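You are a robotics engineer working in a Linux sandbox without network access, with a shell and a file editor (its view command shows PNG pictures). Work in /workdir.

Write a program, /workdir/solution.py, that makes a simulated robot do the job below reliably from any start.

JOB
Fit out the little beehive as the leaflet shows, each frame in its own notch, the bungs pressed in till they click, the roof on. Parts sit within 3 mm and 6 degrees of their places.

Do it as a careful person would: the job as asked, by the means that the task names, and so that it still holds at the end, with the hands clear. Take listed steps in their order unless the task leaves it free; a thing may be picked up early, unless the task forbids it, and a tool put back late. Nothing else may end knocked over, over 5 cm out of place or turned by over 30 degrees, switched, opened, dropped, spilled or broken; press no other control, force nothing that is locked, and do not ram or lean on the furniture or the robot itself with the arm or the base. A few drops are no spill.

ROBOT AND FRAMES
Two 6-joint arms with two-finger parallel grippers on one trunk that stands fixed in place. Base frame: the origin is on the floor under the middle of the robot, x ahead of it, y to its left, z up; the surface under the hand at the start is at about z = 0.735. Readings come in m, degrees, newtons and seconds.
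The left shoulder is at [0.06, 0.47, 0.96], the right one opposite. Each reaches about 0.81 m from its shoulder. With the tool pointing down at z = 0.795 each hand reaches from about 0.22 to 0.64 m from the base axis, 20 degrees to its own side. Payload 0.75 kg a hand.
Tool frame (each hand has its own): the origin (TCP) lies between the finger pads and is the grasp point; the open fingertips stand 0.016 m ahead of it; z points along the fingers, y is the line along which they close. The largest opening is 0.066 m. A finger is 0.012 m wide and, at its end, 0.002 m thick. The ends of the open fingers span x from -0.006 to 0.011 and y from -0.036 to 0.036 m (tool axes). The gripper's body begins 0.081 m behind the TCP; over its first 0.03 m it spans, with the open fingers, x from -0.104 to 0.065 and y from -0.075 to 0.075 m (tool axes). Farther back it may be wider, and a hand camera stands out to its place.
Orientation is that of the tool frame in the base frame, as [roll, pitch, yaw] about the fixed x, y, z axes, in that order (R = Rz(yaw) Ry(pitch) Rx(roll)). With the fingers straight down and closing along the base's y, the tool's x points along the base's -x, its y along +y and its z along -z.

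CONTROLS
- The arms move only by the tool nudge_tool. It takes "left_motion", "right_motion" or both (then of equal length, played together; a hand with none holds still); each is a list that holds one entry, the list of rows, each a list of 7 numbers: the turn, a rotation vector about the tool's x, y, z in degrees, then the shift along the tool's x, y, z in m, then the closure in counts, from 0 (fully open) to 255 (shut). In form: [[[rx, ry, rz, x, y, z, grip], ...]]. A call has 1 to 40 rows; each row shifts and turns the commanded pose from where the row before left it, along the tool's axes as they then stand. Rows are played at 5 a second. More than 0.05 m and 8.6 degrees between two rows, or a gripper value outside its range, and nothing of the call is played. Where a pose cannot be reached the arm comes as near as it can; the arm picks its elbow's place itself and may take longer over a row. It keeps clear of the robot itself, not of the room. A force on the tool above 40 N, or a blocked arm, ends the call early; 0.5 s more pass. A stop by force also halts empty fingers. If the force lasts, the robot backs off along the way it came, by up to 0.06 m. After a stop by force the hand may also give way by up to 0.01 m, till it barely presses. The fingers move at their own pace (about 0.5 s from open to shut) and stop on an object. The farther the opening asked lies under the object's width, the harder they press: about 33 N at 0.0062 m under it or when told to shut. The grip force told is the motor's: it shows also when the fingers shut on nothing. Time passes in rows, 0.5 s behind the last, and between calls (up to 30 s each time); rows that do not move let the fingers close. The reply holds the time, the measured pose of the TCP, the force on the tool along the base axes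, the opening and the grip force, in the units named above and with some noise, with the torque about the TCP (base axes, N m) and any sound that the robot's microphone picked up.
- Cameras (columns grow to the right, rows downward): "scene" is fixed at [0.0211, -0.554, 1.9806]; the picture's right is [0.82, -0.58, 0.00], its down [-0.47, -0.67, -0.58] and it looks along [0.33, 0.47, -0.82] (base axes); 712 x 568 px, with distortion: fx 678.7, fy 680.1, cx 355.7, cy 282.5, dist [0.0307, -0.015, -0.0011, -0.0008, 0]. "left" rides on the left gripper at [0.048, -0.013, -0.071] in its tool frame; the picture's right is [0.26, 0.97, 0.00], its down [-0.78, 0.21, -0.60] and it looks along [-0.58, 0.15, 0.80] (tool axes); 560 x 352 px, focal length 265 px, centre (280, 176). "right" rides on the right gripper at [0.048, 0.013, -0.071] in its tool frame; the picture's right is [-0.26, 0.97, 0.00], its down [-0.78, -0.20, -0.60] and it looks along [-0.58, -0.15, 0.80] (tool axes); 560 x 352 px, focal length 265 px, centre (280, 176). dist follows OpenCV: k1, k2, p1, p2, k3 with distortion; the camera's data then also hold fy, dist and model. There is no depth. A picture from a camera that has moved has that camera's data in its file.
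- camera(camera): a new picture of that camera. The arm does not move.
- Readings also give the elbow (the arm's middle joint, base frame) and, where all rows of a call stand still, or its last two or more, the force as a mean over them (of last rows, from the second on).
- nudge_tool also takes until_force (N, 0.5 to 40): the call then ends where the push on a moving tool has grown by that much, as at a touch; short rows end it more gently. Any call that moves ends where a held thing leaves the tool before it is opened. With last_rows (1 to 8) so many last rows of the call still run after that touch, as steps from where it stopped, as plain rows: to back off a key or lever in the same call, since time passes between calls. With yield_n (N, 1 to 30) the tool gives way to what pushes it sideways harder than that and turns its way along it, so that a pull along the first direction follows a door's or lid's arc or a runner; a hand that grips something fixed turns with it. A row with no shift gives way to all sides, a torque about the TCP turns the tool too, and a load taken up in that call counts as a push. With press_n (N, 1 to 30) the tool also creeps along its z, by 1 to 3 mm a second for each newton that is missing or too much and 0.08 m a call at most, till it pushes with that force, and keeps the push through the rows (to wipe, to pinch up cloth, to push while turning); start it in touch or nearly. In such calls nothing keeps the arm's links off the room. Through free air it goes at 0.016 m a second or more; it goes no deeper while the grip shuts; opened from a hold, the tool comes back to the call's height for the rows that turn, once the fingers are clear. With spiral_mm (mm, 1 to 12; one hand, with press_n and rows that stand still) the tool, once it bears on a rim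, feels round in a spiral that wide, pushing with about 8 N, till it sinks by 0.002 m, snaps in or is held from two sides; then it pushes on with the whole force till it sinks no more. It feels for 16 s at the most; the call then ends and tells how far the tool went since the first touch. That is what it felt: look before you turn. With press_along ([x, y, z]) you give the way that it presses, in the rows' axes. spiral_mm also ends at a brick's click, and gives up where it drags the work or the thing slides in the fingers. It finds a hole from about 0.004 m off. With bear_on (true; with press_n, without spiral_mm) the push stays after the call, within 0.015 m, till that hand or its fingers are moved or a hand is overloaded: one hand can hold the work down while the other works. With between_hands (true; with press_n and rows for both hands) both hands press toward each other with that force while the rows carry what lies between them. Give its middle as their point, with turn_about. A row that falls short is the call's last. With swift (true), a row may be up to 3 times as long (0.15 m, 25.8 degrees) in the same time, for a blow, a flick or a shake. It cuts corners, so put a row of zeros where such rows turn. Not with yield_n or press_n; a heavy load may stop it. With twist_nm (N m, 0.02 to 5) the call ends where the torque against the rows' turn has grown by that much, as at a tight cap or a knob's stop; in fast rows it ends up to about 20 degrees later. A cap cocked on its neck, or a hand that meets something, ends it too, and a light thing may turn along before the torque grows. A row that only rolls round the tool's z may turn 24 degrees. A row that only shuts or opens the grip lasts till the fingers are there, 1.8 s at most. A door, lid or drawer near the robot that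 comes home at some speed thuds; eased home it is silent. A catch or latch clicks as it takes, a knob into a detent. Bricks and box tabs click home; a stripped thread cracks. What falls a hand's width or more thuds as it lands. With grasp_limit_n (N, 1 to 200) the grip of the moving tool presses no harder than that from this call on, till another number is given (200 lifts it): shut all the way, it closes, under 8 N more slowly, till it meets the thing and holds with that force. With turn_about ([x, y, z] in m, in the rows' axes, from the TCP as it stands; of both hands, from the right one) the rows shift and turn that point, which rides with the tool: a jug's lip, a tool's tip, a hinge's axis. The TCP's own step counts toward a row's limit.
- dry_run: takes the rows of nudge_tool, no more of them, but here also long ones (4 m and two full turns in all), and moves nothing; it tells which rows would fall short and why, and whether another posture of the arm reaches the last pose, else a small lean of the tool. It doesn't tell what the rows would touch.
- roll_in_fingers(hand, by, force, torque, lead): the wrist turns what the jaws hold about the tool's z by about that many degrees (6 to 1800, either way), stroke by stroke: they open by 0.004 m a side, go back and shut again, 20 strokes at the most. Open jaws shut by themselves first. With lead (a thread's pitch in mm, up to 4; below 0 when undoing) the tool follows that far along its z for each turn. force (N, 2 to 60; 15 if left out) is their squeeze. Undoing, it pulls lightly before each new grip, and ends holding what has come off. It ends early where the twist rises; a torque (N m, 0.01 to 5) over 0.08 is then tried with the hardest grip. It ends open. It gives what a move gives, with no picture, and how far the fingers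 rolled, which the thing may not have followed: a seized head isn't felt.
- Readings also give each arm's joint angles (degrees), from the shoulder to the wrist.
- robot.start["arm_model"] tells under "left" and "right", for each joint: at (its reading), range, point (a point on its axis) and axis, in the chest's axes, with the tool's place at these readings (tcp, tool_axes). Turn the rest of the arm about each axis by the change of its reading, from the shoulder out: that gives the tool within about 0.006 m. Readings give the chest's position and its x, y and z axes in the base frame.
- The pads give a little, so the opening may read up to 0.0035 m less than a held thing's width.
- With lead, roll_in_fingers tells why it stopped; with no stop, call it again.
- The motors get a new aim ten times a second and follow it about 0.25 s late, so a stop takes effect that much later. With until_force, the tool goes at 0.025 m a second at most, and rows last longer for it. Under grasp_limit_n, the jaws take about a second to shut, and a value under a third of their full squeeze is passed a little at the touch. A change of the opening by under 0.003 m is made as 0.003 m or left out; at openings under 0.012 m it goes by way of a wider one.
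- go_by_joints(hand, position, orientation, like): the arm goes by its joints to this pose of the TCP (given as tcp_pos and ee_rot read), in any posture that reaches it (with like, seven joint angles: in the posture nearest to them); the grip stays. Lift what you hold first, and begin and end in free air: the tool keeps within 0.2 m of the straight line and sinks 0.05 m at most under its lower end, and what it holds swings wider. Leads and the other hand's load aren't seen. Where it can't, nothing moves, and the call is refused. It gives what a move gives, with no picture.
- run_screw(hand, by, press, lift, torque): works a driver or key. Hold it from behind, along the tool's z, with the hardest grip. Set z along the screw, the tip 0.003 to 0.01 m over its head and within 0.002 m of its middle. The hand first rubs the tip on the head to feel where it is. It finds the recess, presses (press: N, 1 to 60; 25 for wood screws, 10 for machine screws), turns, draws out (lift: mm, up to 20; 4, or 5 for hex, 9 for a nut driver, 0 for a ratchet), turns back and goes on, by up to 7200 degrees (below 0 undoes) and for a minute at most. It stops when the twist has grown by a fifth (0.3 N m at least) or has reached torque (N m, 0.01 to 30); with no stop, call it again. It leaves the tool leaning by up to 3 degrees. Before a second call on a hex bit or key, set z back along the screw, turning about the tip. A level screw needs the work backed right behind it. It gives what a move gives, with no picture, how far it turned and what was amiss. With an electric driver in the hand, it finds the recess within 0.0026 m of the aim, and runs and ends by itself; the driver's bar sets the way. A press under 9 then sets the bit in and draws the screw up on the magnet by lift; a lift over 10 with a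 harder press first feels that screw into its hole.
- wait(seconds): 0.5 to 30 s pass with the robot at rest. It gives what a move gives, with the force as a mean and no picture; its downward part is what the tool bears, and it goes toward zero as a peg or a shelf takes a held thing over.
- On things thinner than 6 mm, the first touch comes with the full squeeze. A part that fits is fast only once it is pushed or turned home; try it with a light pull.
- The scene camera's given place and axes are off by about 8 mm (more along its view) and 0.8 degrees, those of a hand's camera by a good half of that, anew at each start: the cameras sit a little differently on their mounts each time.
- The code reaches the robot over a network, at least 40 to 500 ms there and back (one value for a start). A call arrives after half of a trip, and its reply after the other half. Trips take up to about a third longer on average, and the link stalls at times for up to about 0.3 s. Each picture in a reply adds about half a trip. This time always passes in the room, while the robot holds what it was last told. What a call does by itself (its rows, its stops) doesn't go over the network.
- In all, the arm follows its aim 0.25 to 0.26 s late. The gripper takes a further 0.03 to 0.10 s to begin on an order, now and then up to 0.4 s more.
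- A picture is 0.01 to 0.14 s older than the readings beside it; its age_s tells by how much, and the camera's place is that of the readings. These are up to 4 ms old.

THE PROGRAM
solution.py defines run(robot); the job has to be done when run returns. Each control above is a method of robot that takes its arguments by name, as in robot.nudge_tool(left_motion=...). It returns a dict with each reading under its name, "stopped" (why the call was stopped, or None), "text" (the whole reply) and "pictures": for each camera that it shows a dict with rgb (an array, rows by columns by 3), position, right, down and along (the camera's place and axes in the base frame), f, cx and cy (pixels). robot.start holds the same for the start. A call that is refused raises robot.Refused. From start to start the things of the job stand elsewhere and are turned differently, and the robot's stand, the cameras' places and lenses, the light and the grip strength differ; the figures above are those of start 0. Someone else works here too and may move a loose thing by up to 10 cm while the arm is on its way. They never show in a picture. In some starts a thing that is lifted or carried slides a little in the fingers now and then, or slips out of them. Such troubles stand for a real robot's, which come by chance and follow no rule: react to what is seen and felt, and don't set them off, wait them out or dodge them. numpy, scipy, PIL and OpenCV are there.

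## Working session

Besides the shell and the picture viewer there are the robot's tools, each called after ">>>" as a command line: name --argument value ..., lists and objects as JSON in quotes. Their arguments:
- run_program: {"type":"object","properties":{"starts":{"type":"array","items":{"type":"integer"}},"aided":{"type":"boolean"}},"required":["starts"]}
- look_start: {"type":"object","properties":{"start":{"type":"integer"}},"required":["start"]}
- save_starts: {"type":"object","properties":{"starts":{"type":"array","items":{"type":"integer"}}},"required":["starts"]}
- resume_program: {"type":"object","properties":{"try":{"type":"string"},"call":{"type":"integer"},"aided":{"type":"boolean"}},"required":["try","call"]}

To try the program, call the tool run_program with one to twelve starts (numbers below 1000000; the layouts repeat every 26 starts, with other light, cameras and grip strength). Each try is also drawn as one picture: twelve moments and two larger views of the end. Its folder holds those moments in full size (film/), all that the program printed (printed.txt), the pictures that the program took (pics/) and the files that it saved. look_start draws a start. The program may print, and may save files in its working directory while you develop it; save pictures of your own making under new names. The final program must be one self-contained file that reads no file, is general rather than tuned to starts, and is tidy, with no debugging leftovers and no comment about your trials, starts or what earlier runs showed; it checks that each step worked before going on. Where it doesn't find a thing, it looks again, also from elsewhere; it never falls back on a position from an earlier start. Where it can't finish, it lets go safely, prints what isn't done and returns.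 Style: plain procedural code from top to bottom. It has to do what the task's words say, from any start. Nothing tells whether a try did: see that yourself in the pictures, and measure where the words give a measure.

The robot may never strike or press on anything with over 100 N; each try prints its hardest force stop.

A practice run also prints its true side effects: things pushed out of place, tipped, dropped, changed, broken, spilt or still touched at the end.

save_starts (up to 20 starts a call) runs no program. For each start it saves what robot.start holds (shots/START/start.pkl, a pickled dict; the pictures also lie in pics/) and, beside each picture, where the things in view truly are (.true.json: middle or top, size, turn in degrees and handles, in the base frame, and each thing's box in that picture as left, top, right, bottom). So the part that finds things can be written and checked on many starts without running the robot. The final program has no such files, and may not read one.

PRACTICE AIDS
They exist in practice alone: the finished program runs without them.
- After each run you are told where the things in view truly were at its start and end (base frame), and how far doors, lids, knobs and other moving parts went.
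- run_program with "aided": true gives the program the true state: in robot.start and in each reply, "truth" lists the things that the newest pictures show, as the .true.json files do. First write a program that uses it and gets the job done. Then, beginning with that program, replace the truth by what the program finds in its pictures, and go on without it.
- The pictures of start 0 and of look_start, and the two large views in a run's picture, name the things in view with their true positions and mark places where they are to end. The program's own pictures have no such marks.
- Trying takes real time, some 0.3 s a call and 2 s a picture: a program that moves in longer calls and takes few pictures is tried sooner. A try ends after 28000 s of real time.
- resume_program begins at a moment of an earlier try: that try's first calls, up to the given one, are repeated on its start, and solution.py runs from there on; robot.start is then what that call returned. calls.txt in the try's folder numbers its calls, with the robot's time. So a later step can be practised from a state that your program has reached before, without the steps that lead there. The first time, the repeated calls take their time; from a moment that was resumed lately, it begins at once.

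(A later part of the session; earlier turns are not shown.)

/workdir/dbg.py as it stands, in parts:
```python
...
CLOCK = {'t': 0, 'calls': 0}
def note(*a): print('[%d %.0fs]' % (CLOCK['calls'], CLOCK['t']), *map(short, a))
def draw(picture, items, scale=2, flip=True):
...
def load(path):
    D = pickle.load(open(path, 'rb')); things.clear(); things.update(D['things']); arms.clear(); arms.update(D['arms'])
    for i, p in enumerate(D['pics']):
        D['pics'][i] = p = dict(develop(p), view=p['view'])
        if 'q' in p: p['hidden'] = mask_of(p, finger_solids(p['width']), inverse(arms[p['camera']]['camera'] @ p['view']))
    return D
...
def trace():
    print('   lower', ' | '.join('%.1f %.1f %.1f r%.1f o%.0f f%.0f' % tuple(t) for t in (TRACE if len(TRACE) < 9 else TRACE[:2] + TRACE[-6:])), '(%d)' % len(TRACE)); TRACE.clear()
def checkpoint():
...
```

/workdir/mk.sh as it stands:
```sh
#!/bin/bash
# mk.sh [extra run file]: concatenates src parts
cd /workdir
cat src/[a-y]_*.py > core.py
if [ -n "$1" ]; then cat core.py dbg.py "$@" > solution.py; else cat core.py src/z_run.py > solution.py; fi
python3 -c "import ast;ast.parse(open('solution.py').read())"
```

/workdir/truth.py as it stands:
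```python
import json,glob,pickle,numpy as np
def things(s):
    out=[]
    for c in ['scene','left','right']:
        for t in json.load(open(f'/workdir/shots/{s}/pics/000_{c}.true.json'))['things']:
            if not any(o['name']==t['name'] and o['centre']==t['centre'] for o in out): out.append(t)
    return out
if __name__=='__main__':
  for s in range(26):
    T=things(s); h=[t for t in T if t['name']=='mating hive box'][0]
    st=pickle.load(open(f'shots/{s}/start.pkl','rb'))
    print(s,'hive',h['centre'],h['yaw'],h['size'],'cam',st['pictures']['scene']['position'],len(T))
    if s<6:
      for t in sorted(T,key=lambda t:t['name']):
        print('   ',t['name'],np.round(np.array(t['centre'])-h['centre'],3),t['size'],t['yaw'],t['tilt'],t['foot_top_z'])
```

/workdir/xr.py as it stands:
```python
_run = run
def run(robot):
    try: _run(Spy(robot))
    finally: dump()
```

>>> run_program --starts '[1,2,3,4,7,9]' --aided true

```text
start 1: the program did not end by itself; ended at 989 s after 316 calls; force stops 0; side effects: none; picture: runs/032_start1/film.png
truly, at the start (base frame, m): mating hive box middle [0.526, 0.065, 0.802], turned -90.0 degrees; honey frame middle [0.633, 0.408, 0.785], turned -90.0 degrees; foundation frame middle [0.633, 0.252, 0.785], turned -90.0 degrees; brood frame middle [0.633, 0.46, 0.785], turned -90.0 degrees; foundation frame middle [0.633, 0.304, 0.785], turned -90.0 degrees; honey frame middle [0.633, 0.356, 0.785], turned -90.0 degrees; queen excluder middle [0.455, -0.12, 0.787], turned -90.0 degrees; frame feeder middle [0.455, -0.185, 0.786], turned -90.0 degrees; landing board middle [0.42, -0.31, 0.754], turned -90.0 degrees; entrance block middle [0.49, -0.32, 0.766], turned -90.0 degrees; crown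 board middle [0.403, 0.314, 0.756], turned -15.0 degrees; hive roof middle [0.673, -0.271, 0.773], turned 2.0 degrees; feed hole bung middle [0.485, -0.25, 0.755], turned -90.0 degrees; feed hole bung middle [0.425, -0.25, 0.755], turned -90.0 degrees
truly, at the end (base frame, m): mating hive box middle [0.509, 0.071, 0.802], turned -96.0 degrees; honey frame middle [0.633, 0.408, 0.785], turned -90.0 degrees; foundation frame middle [0.633, 0.252, 0.785], turned -90.0 degrees; brood frame middle [0.633, 0.46, 0.785], turned -90.0 degrees; foundation frame middle [0.633, 0.304, 0.785], turned -90.0 degrees; honey frame middle [0.52, 0.031, 0.868], turned -96.0 degrees; queen excluder middle [0.455, -0.12, 0.787], turned -90.0 degrees; frame feeder middle [0.455, -0.185, 0.786], turned -90.0 degrees; landing board middle [0.432, 0.08, 0.766], turned -96.0 degrees; entrance block middle [0.466, 0.076, 0.788], turned 84.0 degrees; crown board middle [0.403, 0.314, 0.756], turned -15.0 degrees; hive roof middle [0.673, -0.271, 0.773], turned 2.0 degrees; feed hole bung middle [0.425, -0.25, 0.755], turned -90.0 degrees
2.3] width 17.2
[191 553s] base score 0.87 n 802 strain 1.1 [ 0.4 -0.3 -0.6 -0.  -0.1 -0.2]
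[191 553s] gate 0.0891 0.08911
   lower 5.8 -5.0 -14.5 r0.5 o0 f6 | 5.0 -6.2 3.1 r2.3 o0 f2 (2)
[195 559s] held frame 5 score 0.76 n 214 [ 0.8 -0.3 -0.5  0.  -1.7  0. ] width 17.2
[195 559s] base score 0.37 n 880 strain 4.5 [ 1.6  1.8  0.8  0.3 -0.1 -0. ]
[195 559s] gate 0.0891 0.085
   lower -10.4 -7.4 -39.2 r2.5 o0 f17 | -10.5 -7.2 -39.2 r2.5 o4 f14 (2)
[198 564s] held frame 5 score 0.57 n 216 [-0.3  0.4 -0.7  0.5 -1.6 -2. ] width 17.2
[198 564s] base score 0.16 n 785 strain 0.4 [-0.4  0.5 -0.1  0.1  0.1 -0.1]
[198 564s] gate 0.018 0.05358
   lower -5.3 -2.0 -38.6 r1.7 o0 f22 | -2.3 -0.7 -22.9 r0.7 o0 f21 | -2.3 -0.6 -23.0 r0.8 o4 f21 (3)
[203 572s] held frame 5 score 0.61 n 215 [ 0.9  1.2  0.7 -1.1 -4.2  0.3] width 13.7
[203 572s] base score 0.17 n 777 strain 0.2 [-0.4 -0.4 -0.2 -0.1  0.  -0. ]
[203 572s] gate 0.018 0.03982
   lower 5.6 6.0 -16.6 r0.8 o0 f24 | 5.1 6.0 -13.3 r1.0 o1 f25 | 4.8 6.1 -12.5 r1.0 o4 f22 (3)
[208 578s] held frame 5 score 0.55 n 241 [ 1.4  0.5  4.8  1.2 -0.9 -0.2] width 13.3
[208 578s] base score 0.21 n 678 strain 0.4 [-0.1 -0.2 -0.4 -0.1 -0.   0.1]
[208 578s] gate 0.018 0.02398
   lower 5.1 1.0 -2.3 r1.4 o0 f19 | 5.0 1.1 -2.2 r1.3 o1 f21 | 4.0 1.4 -0.8 r1.1 o1 f22 | 3.0 1.8 -0.9 r0.9 o3 f21 (4)
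[214 586s] held frame 5 score 0.71 n 247 [ 1.6  1.3  2.5  0.9  5.1 -6.1] width 13.3
[214 586s] base score 0.20 n 596 strain 0.4 [ 0.5 -0.5  0.1 -0.1 -0.1 -0.1]
[214 586s] gate 0.018 0.01821
   lower 9.5 1.8 0.1 r2.3 o0 f12 (1)
[217 591s] held frame 5 score 0.64 n 223 [-0.2 -0.5  0.1  0.   0.1  0.5] width 13.3
[217 591s] base score 0.21 n 412 strain 0.4 [-0.5 -0.4 -0.  -0.1  0.1  0.1]
[217 591s] gate 0.018 0.01502
   lower 9.9 1.0 -13.0 r2.2 o0 f12 | 9.8 0.9 -12.7 r2.1 o4 f15 (2)
[218 593s] seated frame 5 drop 0 left 12.7
[222 600s] hive 2 score 0.18 n 1113 [-0.  -0.1 -1.2 -0.1  0.1 -0.1]
[222 600s] hive 50 score 0.69 n 1093 [-17.6   3.   -0.8  -0.    0.   -6. ]
[222 600s] HIVE MOVED [-17.5   3.2   0.    0.    0.   -6. ]
[222 600s] confirm frame 5 score 0.42 n 117 strain 0.3 at [530.   36.5 772.2  -0.9   0.6  -6.9]
[228 627s] spot frame 5 2 NOT FOUND
[232 637s] spot frame 5 4 NOT FOUND
[247 704s] spot frame 5 8 NOT FOUND
[267 775s] spot frame 5 16 NOT FOUND
Trying again: the frame 5 was not found.
[267 775s] TROUBLE the frame 5 was not found
[272 796s] spot frame 5 2 NOT FOUND
[280 839s] spot frame 5 4 NOT FOUND
[293 898s] spot frame 5 8 NOT FOUND

start 2: the program ran to its end; ended at 1354 s after 804 calls; force stops 0; side effects: hive frame0 is still touched; picture: runs/032_start2/film.png
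truly, at the start (base frame, m): mating hive box middle [0.51, -0.002, 0.802], turned -91.0 degrees; honey frame middle [0.62, 0.339, 0.785], turned -91.0 degrees; foundation frame middle [0.618, 0.183, 0.785], turned -91.0 degrees; brood frame middle [0.62, 0.391, 0.785], turned -91.0 degrees; foundation frame middle [0.619, 0.235, 0.785], turned -91.0 degrees; honey frame middle [0.619, 0.287, 0.785], turned -91.0 degrees; queen excluder middle [0.437, -0.187, 0.787], turned -91.0 degrees; frame feeder middle [0.436, -0.252, 0.786], turned -91.0 degrees; landing board middle [0.336, -0.392, 0.751], turned -173.0 degrees; entrance block middle [0.47, -0.387, 0.766], turned -91.0 degrees; crown board middle [0.397, 0.31, 0.759], turned -50.0 degrees; hive roof middle [0.604, -0.3, 0.773], turned -91.0 degrees; feed hole bung middle [0.32, -0.117, 0.746], turned 165.0 degrees; feed hole bung middle [0.44, -0.322, 0.755], turned -113.0 degrees; hive parts board middle [0.529, -0.003, 0.745], turned -91.0 degrees
truly, at the end (base frame, m): mating hive box middle [0.51, -0.002, 0.802], turned -91.0 degrees; honey frame middle [0.179, 0.677, 1.029], turned 144.0 degrees; foundation frame middle [0.54, -0.006, 0.814], turned -91.0 degrees; brood frame middle [0.539, 0.027, 0.814], turned -90.0 degrees; foundation frame middle [0.54, 0.061, 0.814], turned -91.0 degrees; honey frame middle [0.539, -0.041, 0.814], turned -90.0 degrees; queen excluder middle [0.437, -0.187, 0.787], turned -91.0 degrees; frame feeder middle [0.436, -0.252, 0.786], turned -91.0 degrees; landing board middle [0.435, 0.0, 0.766], turned -90.0 degrees; entrance block middle [0.467, -0.001, 0.788], turned 90.0 degrees; crown board middle [0.397, 0.31, 0.759], turned -50.0 degrees; hive roof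 middle [0.604, -0.3, 0.773], turned -91.0 degrees; feed hole bung middle [0.32, -0.117, 0.746], turned 165.0 degrees
e 0.78 n 259 strain 0.3 at [621.8 333.1 744.9   0.6  -0.   -0.6]
[775 1296s] PLAN frame 1 left 5.092 0 [ 614.6  332.2  831.1 -179.4  -20.    -0.8] True
[778 1307s] before frame 1 score 0.88 n 316 strain 1.0 at [621.9 332.3 744.5  -0.2   0.1  -0.5] [ 0.1 -0.7 -0.4 -0.8  0.1  0.1] opening 0.04
   lower -0.3 0.1 -13.0 r0.5 o0 f3 | 0.1 -0.4 -9.7 r0.3 o1 f3 | 0.6 -0.3 -6.6 r0.3 o0 f3 | 0.5 -0.3 -3.9 r0.2 o0 f4 | 0.8 -0.2 -2.8 r0.2 o0 f3 | 1.8 -0.3 1.6 r0.5 o0 f2 (6)
[785 1316s] closed 0.0172 0.018
[787 1318s] held frame 1 score 0.86 n 289 [-3.   1.3  1.1 -4.8  2.9 -2.4] width 17.2
Trying again: the frame 1 cannot be put down with this grip.
[787 1318s] TROUBLE the frame 1 cannot be put down with this grip
Trying again: the frame 1 cannot be put down with this grip.
[789 1321s] TROUBLE the frame 1 cannot be put down with this grip
Trying again: the frame 1 cannot be put down with this grip.
[790 1323s] TROUBLE the frame 1 cannot be put down with this grip
Trying again: the frame 1 cannot be put down with this grip.
[791 1325s] TROUBLE the frame 1 cannot be put down with this grip
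Trying again: the frame 1 cannot be put down with this grip.
[792 1326s] TROUBLE the frame 1 cannot be put down with this grip
Trying again: the frame 1 cannot be put down with this grip.
[793 1328s] TROUBLE the frame 1 cannot be put down with this grip
Trying again: the frame 1 cannot be put down with this grip.
[794 1330s] TROUBLE the frame 1 cannot be put down with this grip
Trying again: the frame 1 cannot be put down with this grip.
[795 1331s] TROUBLE the frame 1 cannot be put down with this grip
Trying again: the frame 1 cannot be put down with this grip.
[796 1333s] TROUBLE the frame 1 cannot be put down with this grip
Trying again: the frame 1 cannot be put down with this grip.
[797 1335s] TROUBLE the frame 1 cannot be put down with this grip
Trying again: the frame 1 cannot be put down with this grip.
[798 1336s] TROUBLE the frame 1 cannot be put down with this grip
Trying again: the frame 1 cannot be put down with this grip.
[799 1338s] TROUBLE the frame 1 cannot be put down with this grip
Trying again: the frame 1 cannot be put down with this grip.
[800 1340s] TROUBLE the frame 1 cannot be put down with this grip
Trying again: the frame 1 cannot be put down with this grip.
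[801 1342s] TROUBLE the frame 1 cannot be put down with this grip
Stopped: the frame 1 could not be put in its place.
Not done: frame 1, queen excluder, feeder, crown board, first bung, second bung, roof.

start 3: the program ran to its end; ended at 923 s after 482 calls; force stops 0; side effects: hive frame1 is still touched; picture: runs/032_start3/film.png
truly, at the start (base frame, m): mating hive box middle [0.526, -0.035, 0.802], turned -90.0 degrees; honey frame middle [0.633, 0.308, 0.785], turned -90.0 degrees; foundation frame middle [0.633, 0.152, 0.785], turned -90.0 degrees; brood frame middle [0.633, 0.36, 0.785], turned -90.0 degrees; foundation frame middle [0.633, 0.204, 0.785], turned -90.0 degrees; honey frame middle [0.633, 0.256, 0.785], turned -90.0 degrees; queen excluder middle [0.455, -0.22, 0.787], turned -90.0 degrees; frame feeder middle [0.455, -0.285, 0.786], turned -90.0 degrees; landing board middle [0.42, -0.472, 0.754], turned 135.0 degrees; entrance block middle [0.49, -0.42, 0.766], turned -90.0 degrees; crown board middle [0.467, 0.26, 0.759], turned -90.0 degrees; hive roof middle [0.703, -0.379, 0.773], turned -6.0 degrees; feed hole bung middle [0.496, -0.362, 0.755], turned -2.0 degrees; feed hole bung middle [0.296, -0.459, 0.746], turned -33.0 degrees; hive parts board middle [0.545, -0.035, 0.745], turned -90.0 degrees
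truly, at the end (base frame, m): mating hive box middle [0.528, -0.038, 0.802], turned -90.0 degrees; honey frame middle [0.633, 0.308, 0.785], turned -90.0 degrees; foundation frame middle [0.195, -0.687, 1.027], turned 28.0 degrees; brood frame middle [0.633, 0.36, 0.785], turned -90.0 degrees; foundation frame middle [0.633, 0.204, 0.785], turned -90.0 degrees; honey frame middle [0.557, -0.077, 0.814], turned -90.0 degrees; queen excluder middle [0.455, -0.22, 0.787], turned -90.0 degrees; frame feeder middle [0.455, -0.285, 0.786], turned -90.0 degrees; landing board middle [0.451, -0.038, 0.766], turned -90.0 degrees; entrance block middle [0.485, -0.037, 0.788], turned 90.0 degrees; crown board middle [0.467, 0.26, 0.759], turned -90.0 degrees; hive roof middle [0.703, -0.379, 0.773], turned -6.0 degrees; feed hole bung middle [0.496, -0.362, 0.755], turned -2.0 degrees; feed hole bung middle [0.296, -0.459, 0.746], turned -33.0 degrees
4 o0 f2 | -0.4 -0.1 -14.9 r0.1 o2 f3 | -0.0 -0.4 -10.6 r0.1 o1 f2 | 1.0 -0.3 -7.1 r0.3 o1 f3 | 1.2 -0.7 -4.9 r0.4 o1 f2 | 0.5 -0.2 -4.2 r0.2 o2 f3 | 0.3 0.3 1.0 r0.5 o0 f3 (7)
[447 841s] held frame 4 score 0.89 n 34 [ 0.   0.1 -0.2  0.2  0.  -0.3] width 16.8
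[447 841s] base score 0.65 n 621 strain 0.6 [ 0.  -0.3  0.1  0.   0.   0.1]
[447 841s] gate 0.018 0.01243
   lower 0.3 -0.0 -6.1 r0.8 o0 f3 | 0.4 0.0 -5.6 r0.7 o1 f3 | 0.2 0.1 -4.3 r0.7 o2 f3 | 0.2 0.1 -2.8 r0.7 o2 f4 | 0.1 0.0 -1.7 r0.7 o2 f3 | 0.2 0.1 0.0 r0.7 o2 f3 (6)
[452 845s] seated frame 4 drop 0.006 left -0.0
[457 866s] hive 2 score 0.78 n 1048 [ 0.  -0.8  0.2 -0.1  0.  -0.2]
[457 866s] confirm frame 4 score 0.89 n 184 strain 0.5 at [547.9 -27.6 774.3  -0.7  -0.4   0.2]
[457 866s] MISS frame 4 [-1.46  0.56  2.42] 0.8696
[457 866s] PLAN frame 4 right 3.047 0 [531.7 -26.7 858.2 179.2 -35.4   0.7] True
[461 886s] before frame 4 score 0.94 n 247 strain 2.6 at [547.5 -27.3 775.1   0.5  -0.5  -0.3] [-0.4  0.3  0.8  1.1 -0.1 -0.5] opening 0.027
   lower 0.2 0.6 -13.0 r0.3 o0 f3 | 0.4 0.4 -7.3 r0.4 o0 f3 | 0.2 0.0 -6.4 r0.3 o1 f3 | 0.1 0.1 -4.0 r0.3 o1 f2 | 0.1 0.4 -2.6 r0.3 o1 f2 | 0.2 0.2 -0.9 r0.4 o1 f2 | -0.2 0.2 -0.2 r0.3 o2 f3 (7)
[469 894s] closed 0.0168 0.018
[471 898s] held frame 4 score 0.78 n 187 [-1.9 -0.4  1.6  1.6  5.   2.6] width 16.8
Trying again: the frame 4 cannot be put down with this grip.
[471 898s] TROUBLE the frame 4 cannot be put down with this grip
Trying again: the frame 4 cannot be put down with this grip.
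[473 902s] TROUBLE the frame 4 cannot be put down with this grip
Trying again: the frame 4 cannot be put down with this grip.
[474 903s] TROUBLE the frame 4 cannot be put down with this grip
Trying again: the frame 4 cannot be put down with this grip.
[475 905s] TROUBLE the frame 4 cannot be put down with this grip
Trying again: the frame 4 cannot be put down with this grip.
[476 906s] TROUBLE the frame 4 cannot be put down with this grip
Trying again: the frame 4 cannot be put down with this grip.
[477 908s] TROUBLE the frame 4 cannot be put down with this grip
Trying again: the frame 4 cannot be put down with this grip.
[478 910s] TROUBLE the frame 4 cannot be put down with this grip
Trying again: the frame 4 cannot be put down with this grip.
[479 911s] TROUBLE the frame 4 cannot be put down with this grip
Stopped: the frame 4 could not be put in its place.
Not done: frame 4, frame 3, frame 2, frame 1, queen excluder, feeder, crown board, first bung, second bung, roof.

start 4: the program ran to its end; ended at 3373 s after 1399 calls; force stops 1, the hardest at 40 N; side effects: none; picture: runs/032_start4/film.png
truly, at the start (base frame, m): mating hive box middle [0.526, 0.015, 0.802], turned -90.0 degrees; honey frame middle [0.633, 0.358, 0.785], turned -90.0 degrees; foundation frame middle [0.633, 0.202, 0.785], turned -90.0 degrees; brood frame middle [0.633, 0.41, 0.785], turned -90.0 degrees; foundation frame middle [0.633, 0.254, 0.785], turned -90.0 degrees; honey frame middle [0.633, 0.306, 0.785], turned -90.0 degrees; queen excluder middle [0.455, -0.17, 0.787], turned -90.0 degrees; frame feeder middle [0.455, -0.235, 0.786], turned -90.0 degrees; landing board middle [0.254, -0.394, 0.745], turned 72.0 degrees; entrance block middle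 [0.493, -0.389, 0.766], turned 33.0 degrees; crown board middle [0.459, 0.414, 0.756], turned -101.0 degrees; hive roof middle [0.623, -0.282, 0.773], turned -90.0 degrees; feed hole bung middle [0.483, -0.335, 0.755], turned -135.0 degrees; feed hole bung middle [0.425, -0.3, 0.755], turned -90.0 degrees; hive parts board middle [0.545, 0.015, 0.745], turned -90.0 degrees
truly, at the end (base frame, m): mating hive box middle [0.52, 0.007, 0.802], turned -83.0 degrees; honey frame middle [0.539, 0.096, 0.864], turned -92.0 degrees; foundation frame middle [0.549, 0.005, 0.814], turned -83.0 degrees; brood frame middle [0.545, 0.039, 0.814], turned -83.0 degrees; foundation frame middle [0.541, 0.073, 0.814], turned -83.0 degrees; honey frame middle [0.554, -0.028, 0.814], turned -83.0 degrees; queen excluder middle [0.455, -0.17, 0.787], turned -90.0 degrees; frame feeder middle [0.455, -0.235, 0.786], turned -90.0 degrees; landing board middle [0.445, -0.003, 0.766], turned -82.0 degrees; entrance block middle [0.478, 0.001, 0.788], turned 97.0 degrees; crown board middle [0.459, 0.415, 0.756], turned -101.0 degrees; hive roof middle [0.623, -0.282, 0.773], turned -90.0 degrees; feed hole bung middle [0.483, -0.335, 0.755], turned -135.0 degrees; feed hole bung middle [0.425, -0.3, 0.755], turned -90.0 degrees
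d pose is now the measured one []
Trying again: the left arm was stopped.
[1033 1868s] TROUBLE the left arm was stopped
[1036 1876s] hive 2 score 0.50 n 1089 [-0.4 -8.5  2.3 -0.5 -0.  -0. ]
[1036 1876s] hive 50 score 0.71 n 1089 [  1.6 -13.8   0.   -0.   -0.1   0.3]
[1036 1876s] HIVE MOVED [  1.3 -13.7   0.    0.    0.    0.3]
[1036 1876s] confirm frame 1 score 0.34 n 146 strain 0.0 at [ 547.9   67.2  769.6    1.9   -1.8 -179.7]
[1041 1899s] spot frame 1 2 NOT FOUND
[1047 1934s] spot frame 1 4 NOT FOUND
[1058 1975s] spot frame 1 8 NOT FOUND
[1080 2056s] spot frame 1 16 NOT FOUND
Trying again: the frame 1 was not found.
[1080 2056s] TROUBLE the frame 1 was not found
[1086 2087s] spot frame 1 2 NOT FOUND
[1091 2108s] spot frame 1 4 NOT FOUND
[1102 2154s] spot frame 1 8 NOT FOUND
[1122 2225s] spot frame 1 16 NOT FOUND
Trying again: the frame 1 was not found.
[1122 2225s] TROUBLE the frame 1 was not found
[1128 2250s] spot frame 1 2 NOT FOUND
[1133 2276s] spot frame 1 4 NOT FOUND
[1145 2324s] spot frame 1 8 NOT FOUND
[1165 2388s] spot frame 1 16 NOT FOUND
Trying again: the frame 1 was not found.
[1165 2388s] TROUBLE the frame 1 was not found
[1174 2435s] spot frame 1 2 NOT FOUND
[1180 2462s] spot frame 1 4 NOT FOUND
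[1194 2528s] spot frame 1 8 NOT FOUND
[1214 2600s] spot frame 1 16 NOT FOUND
Trying again: the frame 1 was not found.
[1214 2600s] TROUBLE the frame 1 was not found
[1222 2641s] spot frame 1 2 NOT FOUND
[1229 2678s] spot frame 1 4 NOT FOUND
[1240 2732s] spot frame 1 8 NOT FOUND
[1258 2786s] spot frame 1 16 NOT FOUND
Trying again: the frame 1 was not found.
[1258 2786s] TROUBLE the frame 1 was not found
[1265 2819s] spot frame 1 2 NOT FOUND
[1271 2842s] spot frame 1 4 NOT FOUND
[1284 2897s] spot frame 1 8 NOT FOUND
[1304 2972s] spot frame 1 16 NOT FOUND
Trying again: the frame 1 was not found.
[1304 2972s] TROUBLE the frame 1 was not found
[1311 3008s] spot frame 1 2 NOT FOUND
[1319 3049s] spot frame 1 4 NOT FOUND
[1330 3094s] spot frame 1 8 NOT FOUND
[1352 3178s] spot frame 1 16 NOT FOUND
Trying again: the frame 1 was not found.
[1352 3178s] TROUBLE the frame 1 was not found
[1358 3204s] spot frame 1 2 NOT FOUND
[1365 3242s] spot frame 1 4 NOT FOUND
[1375 3277s] spot frame 1 8 NOT FOUND
[1397 3360s] spot frame 1 16 NOT FOUND
Trying again: the frame 1 was not found.
[1397 3360s] TROUBLE the frame 1 was not found
Stopped: the frame 1 could not be put in its place.
Not done: frame 1, queen excluder, feeder, crown board, first bung, second bung, roof.

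start 7: the program ran to its end; ended at 1115 s after 750 calls; force stops 0; side effects: none; picture: runs/032_start7/film.png
truly, at the start (base frame, m): mating hive box middle [0.526, -0.035, 0.802], turned -90.0 degrees; honey frame middle [0.633, 0.308, 0.785], turned -90.0 degrees; foundation frame middle [0.633, 0.152, 0.785], turned -90.0 degrees; brood frame middle [0.633, 0.36, 0.785], turned -90.0 degrees; foundation frame middle [0.633, 0.204, 0.785], turned -90.0 degrees; honey frame middle [0.633, 0.256, 0.785], turned -90.0 degrees; queen excluder middle [0.455, -0.22, 0.787], turned -90.0 degrees; frame feeder middle [0.455, -0.285, 0.786], turned -90.0 degrees; landing board middle [0.43, -0.49, 0.752], turned 99.0 degrees; entrance block middle [0.294, -0.192, 0.757], turned -15.0 degrees; crown board middle [0.425, 0.26, 0.756], turned -172.0 degrees; hive roof middle [0.708, -0.374, 0.773], turned -170.0 degrees; feed hole bung middle [0.485, -0.35, 0.755], turned -90.0 degrees; feed hole bung middle [0.425, -0.35, 0.755], turned -90.0 degrees; hive parts board middle [0.545, -0.035, 0.745], turned -90.0 degrees
truly, at the end (base frame, m): mating hive box middle [0.529, -0.034, 0.802], turned -90.0 degrees; honey frame middle [0.633, 0.308, 0.785], turned -90.0 degrees; foundation frame middle [0.633, 0.152, 0.785], turned -90.0 degrees; brood frame middle [0.634, 0.36, 0.785], turned -90.0 degrees; foundation frame middle [0.633, 0.204, 0.785], turned -90.0 degrees; honey frame middle [0.559, -0.072, 0.814], turned -90.0 degrees; queen excluder middle [0.455, -0.22, 0.787], turned -90.0 degrees; frame feeder middle [0.455, -0.285, 0.786], turned -90.0 degrees; landing board middle [0.453, -0.035, 0.766], turned -89.0 degrees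; entrance block middle [0.484, -0.035, 0.788], turned 90.0 degrees; crown board middle [0.425, 0.26, 0.756], turned -172.0 degrees; hive roof middle [0.708, -0.374, 0.773], turned -170.0 degrees; feed hole bung middle [0.485, -0.35, 0.755], turned -90.0 degrees; feed hole bung middle [0.425, -0.35, 0.755], turned -90.0 degrees
eft 1.7
[701 1057s] hive 2 score 0.73 n 1330 [ 0.  -0.   0.3 -0.  -0.1 -0. ]
[701 1057s] confirm frame 5 score 0.68 n 235 strain 0.7 at [553.7 -55.8 775.6  -1.   -0.9   0.6]
[701 1057s] MISS frame 5 [-0.71  0.35  3.67] 1.399
[701 1057s] PLAN frame 5 right 2.155 0 [542.8 -54.4 859.4 178.8 -35.9   1.4] True
[703 1061s] before frame 5 score 0.92 n 120 strain 1.3 at [555.1 -56.2 774.8  -0.8  -0.3   0.4] [ 1.4 -0.4 -0.8  0.2  0.6 -0.2] opening 0.04
   lower 0.8 0.7 -11.9 r0.3 o0 f4 | 0.9 -0.1 -6.7 r0.5 o0 f3 | 0.4 0.1 -3.7 r0.4 o0 f4 | 0.3 0.4 -3.3 r0.3 o1 f3 | 0.2 0.3 -2.5 r0.3 o2 f3 | -0.1 -0.2 -0.4 r0.3 o1 f3 (6)
[710 1068s] closed 0.0172 0.018
[712 1072s] held frame 5 score 0.86 n 217 [-2.2  0.1  1.5 -1.2  2.2 -0.3] width 17.2
[714 1074s] held frame 5 score 0.88 n 214 [-0.1  0.  -0.2 -0.   0.2  0. ] width 17.2
[714 1074s] base score 0.81 n 784 strain 0.5 [ 0.4  0.2 -0.1  0.  -0.1 -0. ]
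   lower 0.1 2.2 -13.4 r0.6 o0 f3 | 0.2 1.6 -7.4 r0.8 o0 f1 | 0.5 0.5 -4.5 r0.8 o0 f1 | -0.6 -0.5 -5.4 r0.4 o2 f3 | -0.2 -0.1 -2.0 r0.5 o1 f2 | -0.5 -0.4 -2.1 r0.3 o2 f2 | -0.5 -0.4 -0.8 r0.4 o2 f2 | 0.3 0.8 1.8 r0.8 o1 f2 (8)
[723 1081s] held frame 5 score 0.89 n 216 [-0.  -0.   0.2  0.  -0.3 -0.1] width 17.0
[723 1081s] base score 0.82 n 818 strain 0.6 [ 0.2  0.1  0.  -0.  -0.1 -0.1]
[723 1081s] gate 0.0891 0.08303
   lower -0.7 0.7 -17.5 r0.4 o0 f3 | -0.4 -0.1 -13.2 r0.4 o0 f2 | 0.2 0.1 -9.4 r0.3 o0 f3 | 0.3 0.2 -6.0 r0.3 o0 f2 | 0.6 0.5 -3.1 r0.6 o0 f2 | 0.9 0.8 -0.7 r0.8 o0 f1 (6)
[730 1088s] held frame 5 score 0.90 n 192 [ 0.3  0.1 -0.9  0.2 -0.7 -0.1] width 17.0
[730 1088s] base score 0.85 n 435 strain 0.5 [ 0.2  0.1 -0.5  0.  -0.1 -0. ]
[730 1088s] gate 0.018 0.01601
   lower -0.1 2.0 -15.2 r0.3 o0 f2 | 0.2 -0.5 -12.8 r0.2 o2 f2 | -0.4 -1.0 -9.5 r0.3 o2 f2 | 0.9 -0.3 -5.5 r0.2 o1 f2 | 0.7 -0.1 -5.0 r0.2 o2 f2 | 1.2 0.6 -0.2 r0.6 o0 f1 (6)
[738 1094s] held frame 5 score 0.91 n 199 [ 0.8 -0.   0.4 -0.   0.3  0. ] width 17.0
[738 1094s] base score 0.86 n 433 strain 0.2 [ 0.2  0.  -0.2 -0.  -0.1 -0.1]
[738 1094s] gate 0.018 0.01312
   lower 0.6 0.4 -13.0 r0.3 o0 f1 | 0.7 0.1 -7.9 r0.6 o0 f1 | 0.3 -0.1 -4.3 r0.6 o1 f1 | -0.2 0.1 -4.2 r0.5 o2 f3 | -0.4 -0.0 -4.0 r0.4 o4 f2 | -0.8 -0.5 -3.5 r0.2 o5 f4 | -0.8 -0.6 -3.2 r0.2 o6 f5 | -0.8 -0.5 -1.9 r0.3 o6 f8 (9)
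[746 1101s] seated frame 5 drop 0 left 1.9
Stopped: the frame 5 could not be put in its place.
Not done: frame 5, frame 4, frame 3, frame 2, frame 1, queen excluder, feeder, crown board, first bung, second bung, roof.

start 9: the program ran to its end; ended at 618 s after 281 calls; force stops 0; side effects: hive frame4 is still touched; picture: runs/032_start9/film.png
truly, at the start (base frame, m): mating hive box middle [0.517, 0.006, 0.802], turned -90.0 degrees; honey frame middle [0.626, 0.348, 0.785], turned -90.0 degrees; foundation frame middle [0.625, 0.192, 0.785], turned -90.0 degrees; brood frame middle [0.626, 0.4, 0.785], turned -90.0 degrees; foundation frame middle [0.625, 0.244, 0.785], turned -90.0 degrees; honey frame middle [0.626, 0.296, 0.785], turned -90.0 degrees; queen excluder middle [0.445, -0.179, 0.787], turned -90.0 degrees; frame feeder middle [0.445, -0.244, 0.786], turned -90.0 degrees; landing board middle [0.37, -0.424, 0.754], turned 155.0 degrees; entrance block middle [0.479, -0.379, 0.766], turned -90.0 degrees; crown board middle [0.398, 0.269, 0.756], turned -5.0 degrees; hive roof middle [0.613, -0.292, 0.773], turned -90.0 degrees; feed hole bung middle [0.474, -0.309, 0.755], turned -90.0 degrees; feed hole bung middle [0.414, -0.309, 0.755], turned -90.0 degrees; hive parts board middle [0.536, 0.006, 0.745], turned -90.0 degrees
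truly, at the end (base frame, m): mating hive box middle [0.518, 0.006, 0.802], turned -91.0 degrees; honey frame middle [0.626, 0.348, 0.785], turned -90.0 degrees; foundation frame middle [0.625, 0.192, 0.785], turned -90.0 degrees; brood frame middle [0.626, 0.4, 0.785], turned -90.0 degrees; foundation frame middle [0.626, 0.244, 0.785], turned -90.0 degrees; honey frame middle [0.168, 0.65, 1.03], turned -30.0 degrees; queen excluder middle [0.445, -0.179, 0.787], turned -90.0 degrees; frame feeder middle [0.445, -0.244, 0.786], turned -90.0 degrees; landing board middle [0.442, 0.007, 0.766], turned -90.0 degrees; entrance block middle [0.475, 0.007, 0.788], turned 89.0 degrees; crown board middle [0.398, 0.269, 0.756], turned -5.0 degrees; hive roof middle [0.613, -0.292, 0.773], turned -90.0 degrees; feed hole bung middle [0.415, -0.309, 0.755], turned -90.0 degrees
-0.5 -0.4 -0.2  0.3 -0. ]
[251 562s] gate 0.018 0.03237
   lower -1.3 -0.4 -18.8 r0.4 o0 f4 | -1.3 -0.5 -17.8 r0.5 o3 f8 (2)
[255 568s] held frame 5 score 0.74 n 103 [ 0.3 -0.1  0.4  0.3 -0.  -0.3] width 17.2
[255 568s] base score 0.55 n 811 strain 1.7 [-0.4 -0.3 -0.2 -0.2  0.2 -0. ]
[255 568s] gate 0.018 0.03067
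   lower 1.1 -0.2 -17.1 r0.2 o0 f4 | 0.3 1.0 -17.1 r0.6 o4 f8 (2)
[259 573s] held frame 5 score 0.60 n 126 [-3.4  0.1 -1.1 -0.2 -1.2  0.3] width 17.2
[259 573s] base score 0.57 n 812 strain 1.9 [-0.3 -0.4 -0.  -0.2  0.2 -0. ]
[259 573s] gate 0.018 0.03557
   lower -0.8 0.3 -20.2 r0.5 o0 f5 | -1.2 1.3 -20.2 r0.6 o4 f8 (2)
[263 578s] held frame 5 score 0.72 n 73 [ 4.2 -0.2  2.8  0.   2.4  0.2] width 17.2
[263 578s] base score 0.57 n 818 strain 2.3 [-0.7 -0.3 -0.4 -0.1  0.3 -0.1]
[263 578s] gate 0.018 0.02988
Trying again: the frame 5 does not go into its place.
[264 580s] TROUBLE the frame 5 does not go into its place
Trying again: the frame 5 cannot be put down with this grip.
[268 587s] TROUBLE the frame 5 cannot be put down with this grip
Trying again: the frame 5 cannot be put down with this grip.
[269 589s] TROUBLE the frame 5 cannot be put down with this grip
Trying again: the frame 5 cannot be put down with this grip.
[270 590s] TROUBLE the frame 5 cannot be put down with this grip
Trying again: the frame 5 cannot be put down with this grip.
[271 592s] TROUBLE the frame 5 cannot be put down with this grip
Trying again: the frame 5 cannot be put down with this grip.
[272 594s] TROUBLE the frame 5 cannot be put down with this grip
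Trying again: the frame 5 cannot be put down with this grip.
[273 596s] TROUBLE the frame 5 cannot be put down with this grip
Trying again: the frame 5 cannot be put down with this grip.
[274 598s] TROUBLE the frame 5 cannot be put down with this grip
Trying again: the frame 5 cannot be put down with this grip.
[275 600s] TROUBLE the frame 5 cannot be put down with this grip
Trying again: the frame 5 cannot be put down with this grip.
[276 602s] TROUBLE the frame 5 cannot be put down with this grip
Trying again: the frame 5 cannot be put down with this grip.
[277 603s] TROUBLE the frame 5 cannot be put down with this grip
Trying again: the frame 5 cannot be put down with this grip.
[278 605s] TROUBLE the frame 5 cannot be put down with this grip
Stopped: the frame 5 could not be put in its place.
Not done: frame 5, frame 4, frame 3, frame 2, frame 1, queen excluder, feeder, crown board, first bung, second bung, roof.
```

```bash
cd /workdir
python3 - <<'EOF'
s=open('dbg.py').read()
s=s.replace("def note(*a): print('[%d %.0fs]' % (CLOCK['calls'], CLOCK['t']), *map(short, a))","def say(*a):\n    with open('notes.txt', 'a') as f: print(*a, file=f)\ndef note(*a): say('[%d %.0fs]' % (CLOCK['calls'], CLOCK['t']), *map(short, a))")
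s=s.replace("    print('   lower'","    say('   lower'")
open('dbg.py','w').write(s)
EOF
grep -h "MISS\|seated" runs/032_start*/printed.txt | cut -c1-100 | awk '{$1="";$2="";print}' | paste - - | head -70; du -sh runs/032*
```

```text
  seated entrance block drop 0 left -0.4	  seated entrance block drop 0 left 3.2
  MISS entrance block [ 1.3 -0.27 -0.55] 0.5438	  seated landing board drop 0 left 0.4
  MISS landing board [ 0.11 -0.06 -0.18] 0.6125	  seated frame 5 drop 0 left 12.7
  seated entrance block drop 0 left -0.4	  MISS entrance block [ 0.54 -0.1 -1.32] 1.512
  seated landing board drop 0 left 1.4	  MISS landing board [-0.19 0.62 1.3 ] 0.2521
  seated frame 5 drop 0.012 left 0.5	  seated frame 5 drop 0 left 0.9
  seated frame 5 drop 0 left 3.0	  seated frame 5 drop 0 left 0.6
  seated frame 5 drop 0 left 0.6	  seated frame 5 drop 0 left 0.4
  seated frame 5 drop 0 left 0.9	  MISS frame 5 [-0.05 0.2 0.98] 0.6279
  seated frame 4 drop 0 left 1.3	  MISS frame 4 [-0.32 0.47 3.39] 1.842
  seated frame 4 drop 0 left 1.5	  MISS frame 4 [ 0.4 -0.61 -0.56] 2.9
  seated frame 3 drop 0 left -0.2	  seated frame 3 drop 0 left 0.7
  MISS frame 3 [-0.41 -0.26 1.22] 0.5336	  seated frame 2 drop 0 left 1.9
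  MISS frame 2 [ 0.07 -0.25 2.19] 0.6564	  seated frame 2 drop 0 left 7.6
  MISS frame 2 [ 0.55 -0.35 1.24] 0.4293	  seated entrance block drop 0 left -0.7
  MISS entrance block [0.99 0.27 0.32] 1.279	  seated landing board drop 0 left 0.9
  MISS landing board [-0.32 -0.69 1.39] 1.014	  seated frame 5 drop 0.009 left -2.6
  seated frame 5 drop 0 left 0.4	  MISS frame 5 [ 0.63 -0.43 1.72] 1.066
  seated frame 4 drop 0.006 left -0.3	  seated frame 4 drop 0 left 2.4
  seated frame 4 drop 0.003 left -0.4	  seated frame 4 drop 0 left 1.3
  seated frame 4 drop 0.006 left -0.0	  MISS frame 4 [-1.46 0.56 2.42] 0.8696
  seated entrance block drop 0 left 14.8	  MISS entrance block [ 0.82 -0.42 0.7 ] 1.895
  seated landing board drop 0 left 1.2	  MISS landing board [-0.22 -0.37 -0.04] 0.8971
  seated frame 5 drop 0.012 left 0.5	  seated frame 5 drop 0 left 0.1
  seated frame 5 drop 0 left 1.1	  seated frame 5 drop 0 left 1.4
  seated frame 5 drop 0 left 0.6	  MISS frame 5 [ 0.49 -0.48 1.69] 0.4311
  seated frame 4 drop 0.006 left 0.6	  MISS frame 4 [-1.2 0.1 2.75] 0.6509
  seated frame 4 drop 0 left 5.4	  seated frame 4 drop 0 left 0.7
  seated frame 4 drop 0 left 4.1	  seated frame 4 drop 0 left 0.6
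  MISS frame 4 [-0.53 -0.12 1.98] 0.5436	  seated frame 3 drop 0 left 0.3
  seated frame 3 drop 0 left 1.0	  MISS frame 3 [-0.61 -0.5 1.12] 0.4148
  seated frame 2 drop 0 left 1.4	  MISS frame 2 [ 0.3 -3.41 2.05] 5.035
  seated frame 2 drop 0 left 3.5	  MISS frame 2 [0.35 0.14 1.31] 0.4014
  seated frame 1 drop 0.009 left -0.3	  MISS frame 1 [-1.47 -0.56 2.42] 1.305
  seated frame 1 drop 0 left 1.8	  MISS frame 1 [0.16 1.47 1.86] 2.108
  MISS frame 1 [-1.46 2.08 1.5 ] 1.47	  seated frame 1 drop 0.009 left -0.3
  MISS frame 1 [0.15 0.4 4.57] 0.8623	  seated frame 1 drop 0.006 left 6.6
  MISS frame 1 [-12.93 -8.98 -2.13] 7.034	  seated entrance block drop 0 left -1.8
  MISS entrance block [-0.5 -0.08 1.22] 2.185	  seated landing board drop 0 left 1.1
  MISS landing board [-0.39 -1.27 1.27] 2.303	  seated frame 5 drop 0.003 left -0.9
  seated frame 5 drop 0 left 2.2	  MISS frame 5 [ 0.54 -0.42 2.58] 0.6843
  seated frame 5 drop 0 left 1.7	  MISS frame 5 [ 0.77 -0.64 2.21] 0.4319
  seated frame 5 drop 0 left 1.4	  MISS frame 5 [-0.17 4.15 3.51] 5.5
  seated frame 5 drop 0 left 2.0	  MISS frame 5 [ 0.42 -4.79 1.83] 7.774
  seated frame 5 drop 0 left 1.8	  MISS frame 5 [-0.9 0.18 3.69] 1.456
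  seated frame 5 drop 0 left 13.7	  MISS frame 5 [-1.36 -3.09 3.96] 5.411
  seated frame 5 drop 0 left 1.7	  MISS frame 5 [ 0.32 -0.29 2.26] 1.34
  seated frame 5 drop 0 left 1.5	  MISS frame 5 [ 0.27 -0.19 2.57] 0.7892
  seated frame 5 drop 0 left 1.9	  MISS frame 5 [0.84 0.4 2.85] 0.09316
  seated frame 5 drop 0 left 1.9	  MISS frame 5 [-0.59 0.5 3.39] 0.7788
  seated frame 5 drop 0 left 7.0	  MISS frame 5 [-0.89 -0.43 2.4 ] 0.1973
  seated frame 5 drop 0 left 1.7	  MISS frame 5 [-0.71 0.35 3.67] 1.399
  seated frame 5 drop 0 left 1.9	  seated entrance block drop 0 left 0.0
  MISS entrance block [0.48 0.21 0.64] 1.438	  seated landing board drop 0 left 0.6
  MISS landing board [ 0.26 -0.29 -1.13] 0.7742	  seated frame 5 drop 0.009 left -1.1
  seated frame 5 drop 0 left 2.2	
34M	runs/032_start1
123M	runs/032_start2
81M	runs/032_start3
266M	runs/032_start4
115M	runs/032_start7
58M	runs/032_start9
```

```bash
cd /workdir && grep -v "^   lower\|base score" runs/032_start2/printed.txt | grep -n "frame 5" | sed -n 1,44p | cut -c1-170
```

```text
43:[130 386s] confirm frame 5 score 0.88 n 193 strain 0.9 at [620.9 278.7 745.1  -1.1  -0.   -0.4]
44:[130 386s] PLAN frame 5 left 7.539 0 [603.2 280.4 825.3 178.  -55.    1.2] True
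45:[132 395s] before frame 5 score 0.90 n 258 strain 1.6 at [621.1 277.9 745.1  -2.1   0.2  -0.4] [ 0.3 -0.8 -0.  -1.   0.2  0. ] opening 0.03
47:[142 406s] held frame 5 score 0.92 n 200 [-1.   1.1  1.  -3.2  1.1 -5.3] width 17.1
48:[144 413s] held frame 5 score 0.90 n 264 [ 0.1 -0.  -0.2  0.2  0.6 -0. ] width 17.1
49:[152 421s] held frame 5 score 0.91 n 268 [ 0.  -0.  -0.  -0.  -0.2  0. ] width 17.1
51:[160 429s] held frame 5 score 0.93 n 263 [ 0.2 -0.1 -0.1 -0.   0.3  0.1] width 17.1
53:[161 431s] seated frame 5 drop 0.012 left 0.5
55:[165 437s] confirm frame 5 score 0.88 n 204 strain 1.6 at [541.   55.3 774.2   1.7  -1.   -0.8]
56:[165 437s] PLAN frame 5 left 6.354 0 [ 540.7   52.9  856.4 -177.5  -46.    -2.6] False
57:[167 443s] before frame 5 score 0.94 n 301 strain 9.2 at [540.8  52.3 772.8  -0.6  -0.2  -0.4] [-0.1 -3.  -1.3 -2.3  0.8  0.4] opening 0.04
59:[176 455s] held frame 5 score 0.88 n 201 [-0.8  1.1  3.3 -3.5  1.8 -4.4] width 17.1
60:[178 457s] held frame 5 score 0.86 n 268 [ 0.  -0.  -0.1  0.1 -0.1  0. ] width 17.1
61:[186 465s] held frame 5 score 0.86 n 267 [ 0.  -0.  -0.  -0.  -0.2  0. ] width 17.1
63:[195 474s] held frame 5 score 0.88 n 252 [ 0.3 -0.1 -0.2  0.   0.3  0.1] width 17.1
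65:[203 482s] seated frame 5 drop 0 left 0.9
67:[207 488s] confirm frame 5 score 0.76 n 297 strain 0.4 at [540.2  51.8 773.4  -0.9   0.1  -0.6]
68:[207 488s] PLAN frame 5 left 6.321 0 [529.6  53.3 855.6 178.7 -44.9   0.4] False
69:[209 493s] before frame 5 score 0.95 n 291 strain 25.8 at [541.3  46.5 772.6  -4.6  -0.5  -0.4] [ 1.1 -5.3 -0.8 -3.7 -0.5  0.2] opening 0.04
71:[217 505s] held frame 5 score 0.92 n 288 [-4.3  1.5  1.2 -3.4  1.5 -4.7] width 17.3
72:[219 507s] held frame 5 score 0.87 n 281 [ 0.2 -0.  -0.1  0.1  0.1 -0. ] width 17.3
73:[228 516s] held frame 5 score 0.87 n 285 [ 0.1 -0.   0.  -0.  -0.1  0. ] width 17.3
75:[241 528s] held frame 5 score 0.86 n 248 [ 1.4 -0.5 -0.5  0.3  2.9  0.1] width 17.1
77:[251 538s] held frame 5 score 0.85 n 244 [ 0.6 -0.2 -0.3  0.   1.5  0.2] width 17.1
79:[262 549s] held frame 5 score 0.87 n 149 [ 0.7 -0.2 -0.1 -0.6  0.9  0.2] width 17.1
81:[268 555s] seated frame 5 drop 0 left 3.0
84:[272 561s] confirm frame 5 score 0.97 n 254 strain 4.5 at [542.5  48.6 773.7  -3.4   0.1  -0.8]
85:[272 561s] PLAN frame 5 left 6.45 0 [538.   53.5 855.8 175.2 -44.8   2.5] False
86:[274 566s] before frame 5 score 0.95 n 290 strain 16.6 at [543.8  44.2 772.7  -6.2  -0.8  -0.7] [ 1.4 -4.3 -1.3 -2.8 -0.9  0.1] opening 0.04
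88:[284 579s] held frame 5 score 0.92 n 296 [-1.5  1.4  1.6 -3.6  1.4 -4.6] width 17.3
89:[286 581s] held frame 5 score 0.88 n 289 [ 1.  -0.1  0.8  0.  -0.4  0. ] width 17.3
90:[294 589s] held frame 5 score 0.87 n 289 [ 0.2 -0.1 -0.2  0.   0.2 -0. ] width 17.2
92:[302 598s] held frame 5 score 0.90 n 277 [ 0.1 -0.1  0.1  0.   0.5  0. ] width 17.2
94:[310 605s] seated frame 5 drop 0 left 0.6
96:[314 612s] confirm frame 5 score 0.77 n 298 strain 0.5 at [541.2  52.1 773.3  -0.8   0.4  -0.9]
97:[314 612s] PLAN frame 5 left 6.309 0 [531.   53.4 855.6 178.9 -44.6  -0.1] False
98:[316 618s] before frame 5 score 0.94 n 289 strain 25.0 at [542.   46.8 773.1  -4.4   0.1  -0.8] [ 0.9 -5.3 -0.3 -3.6 -0.3  0.1] opening 0.04
100:[325 630s] held frame 5 score 0.89 n 247 [-2.8  1.1  3.4 -3.5  2.2 -4.1] width 17.1
101:[327 633s] held frame 5 score 0.84 n 246 [ 0.2 -0.1 -0.2 -0.  -0.4  0. ] width 17.1
102:[335 640s] held frame 5 score 0.86 n 196 [-1.9 -0.  -1.8 -0.1 -0.2 -0. ] width 17.1
104:[346 652s] held frame 5 score 0.89 n 241 [ 0.7 -0.2 -0.5  0.3  1.7  0. ] width 17.1
106:[351 657s] seated frame 5 drop 0 left 0.6
108:[355 665s] confirm frame 5 score 0.82 n 318 strain 0.4 at [543.1  51.8 772.5  -0.8  -0.2  -0.8]
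109:[355 665s] PLAN frame 5 left 6.372 0 [538.1  53.  854.7 178.9 -45.2  -0. ] False
```

```bash
cd /workdir && cat tr.py; cat > t42.py <<'EOF'
import sys
exec(open('core.py').read()); exec(open('dbg.py').read())
D=pickle.load(open('runs/%s/log.pkl'%sys.argv[1],'rb'))
for p in D['pics']:
    if int(sys.argv[2])<=p['call']<=int(sys.argv[3]):
        print(p['call'],p['camera'],[a['held'] for a in p['arms'].values()],[(t['name'][:5],t['centre'],t['yaw'],t['tilt']) for t in p['truth'] or [] if any(k in t['name'] for k in sys.argv[4:]) and (t['centre'][2]>0.79)])
EOF
python3 t42.py 032_start2 130 220 honey
```

```text
# truth poses in the program's world frame
from truth import things as truth
import numpy as np
from core import *
KIND={'honey frame':'honey','foundation frame':'foundation','brood frame':'brood','queen excluder':'excluder','frame feeder':'feeder','landing board':'landing','entrance block':'block','crown board':'crown','hive roof':'roof','feed hole bung':'bung'}
def middle(kind):
    b=MODELS[kind]['boxes']; return (b[:,0].min(0)+b[:,1].max(0))/2
def true_things(T,H):
    h=[t for t in T if t['name']=='mating hive box'][0]
    Ht=pose(turn(2,h['yaw']+90),[h['centre'][0],h['centre'][1],0.744])@shift([0.0291,0,0])
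    out=[]
    for t in T:
        if t['name'] in KIND:
            k=KIND[t['name']]
            out.append((k,H@inverse(Ht)@pose(turn(2,t['yaw']+90),t['centre'])@shift(-middle(k)),t['tilt']))
    return out
130 left [None, None] []
132 left [None, None] []
142 left ['frame 5', None] [('honey', [0.619, 0.288, 0.802], -91.0, 2)]
144 left ['frame 5', None] [('honey', [0.537, 0.063, 0.917], -91.0, 6)]
152 left ['frame 5', None] [('honey', [0.54, 0.066, 0.9], -91.0, 7)]
160 left ['frame 5', None] [('honey', [0.538, 0.064, 0.828], -91.0, 6)]
165 left [None, None] [('honey', [0.539, 0.06, 0.814], -91.0, 0)]
167 left [None, None] [('honey', [0.539, 0.06, 0.814], -91.0, 0)]
176 left ['frame 5', None] [('honey', [0.538, 0.058, 0.908], -90.0, 0)]
178 left ['frame 5', None] [('honey', [0.536, 0.063, 0.919], -91.0, 6)]
186 left ['frame 5', None] [('honey', [0.538, 0.065, 0.9], -91.0, 7)]
195 left ['frame 5', None] [('honey', [0.538, 0.064, 0.83], -91.0, 6)]
207 left [None, None] [('honey', [0.539, 0.06, 0.814], -91.0, 0)]
209 left [None, None] [('honey', [0.539, 0.06, 0.814], -91.0, 0)]
217 left ['frame 5', None] [('honey', [0.539, 0.058, 0.911], -90.0, 2)]
219 left ['frame 5', None] [('honey', [0.539, 0.066, 0.92], -91.0, 8)]
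```

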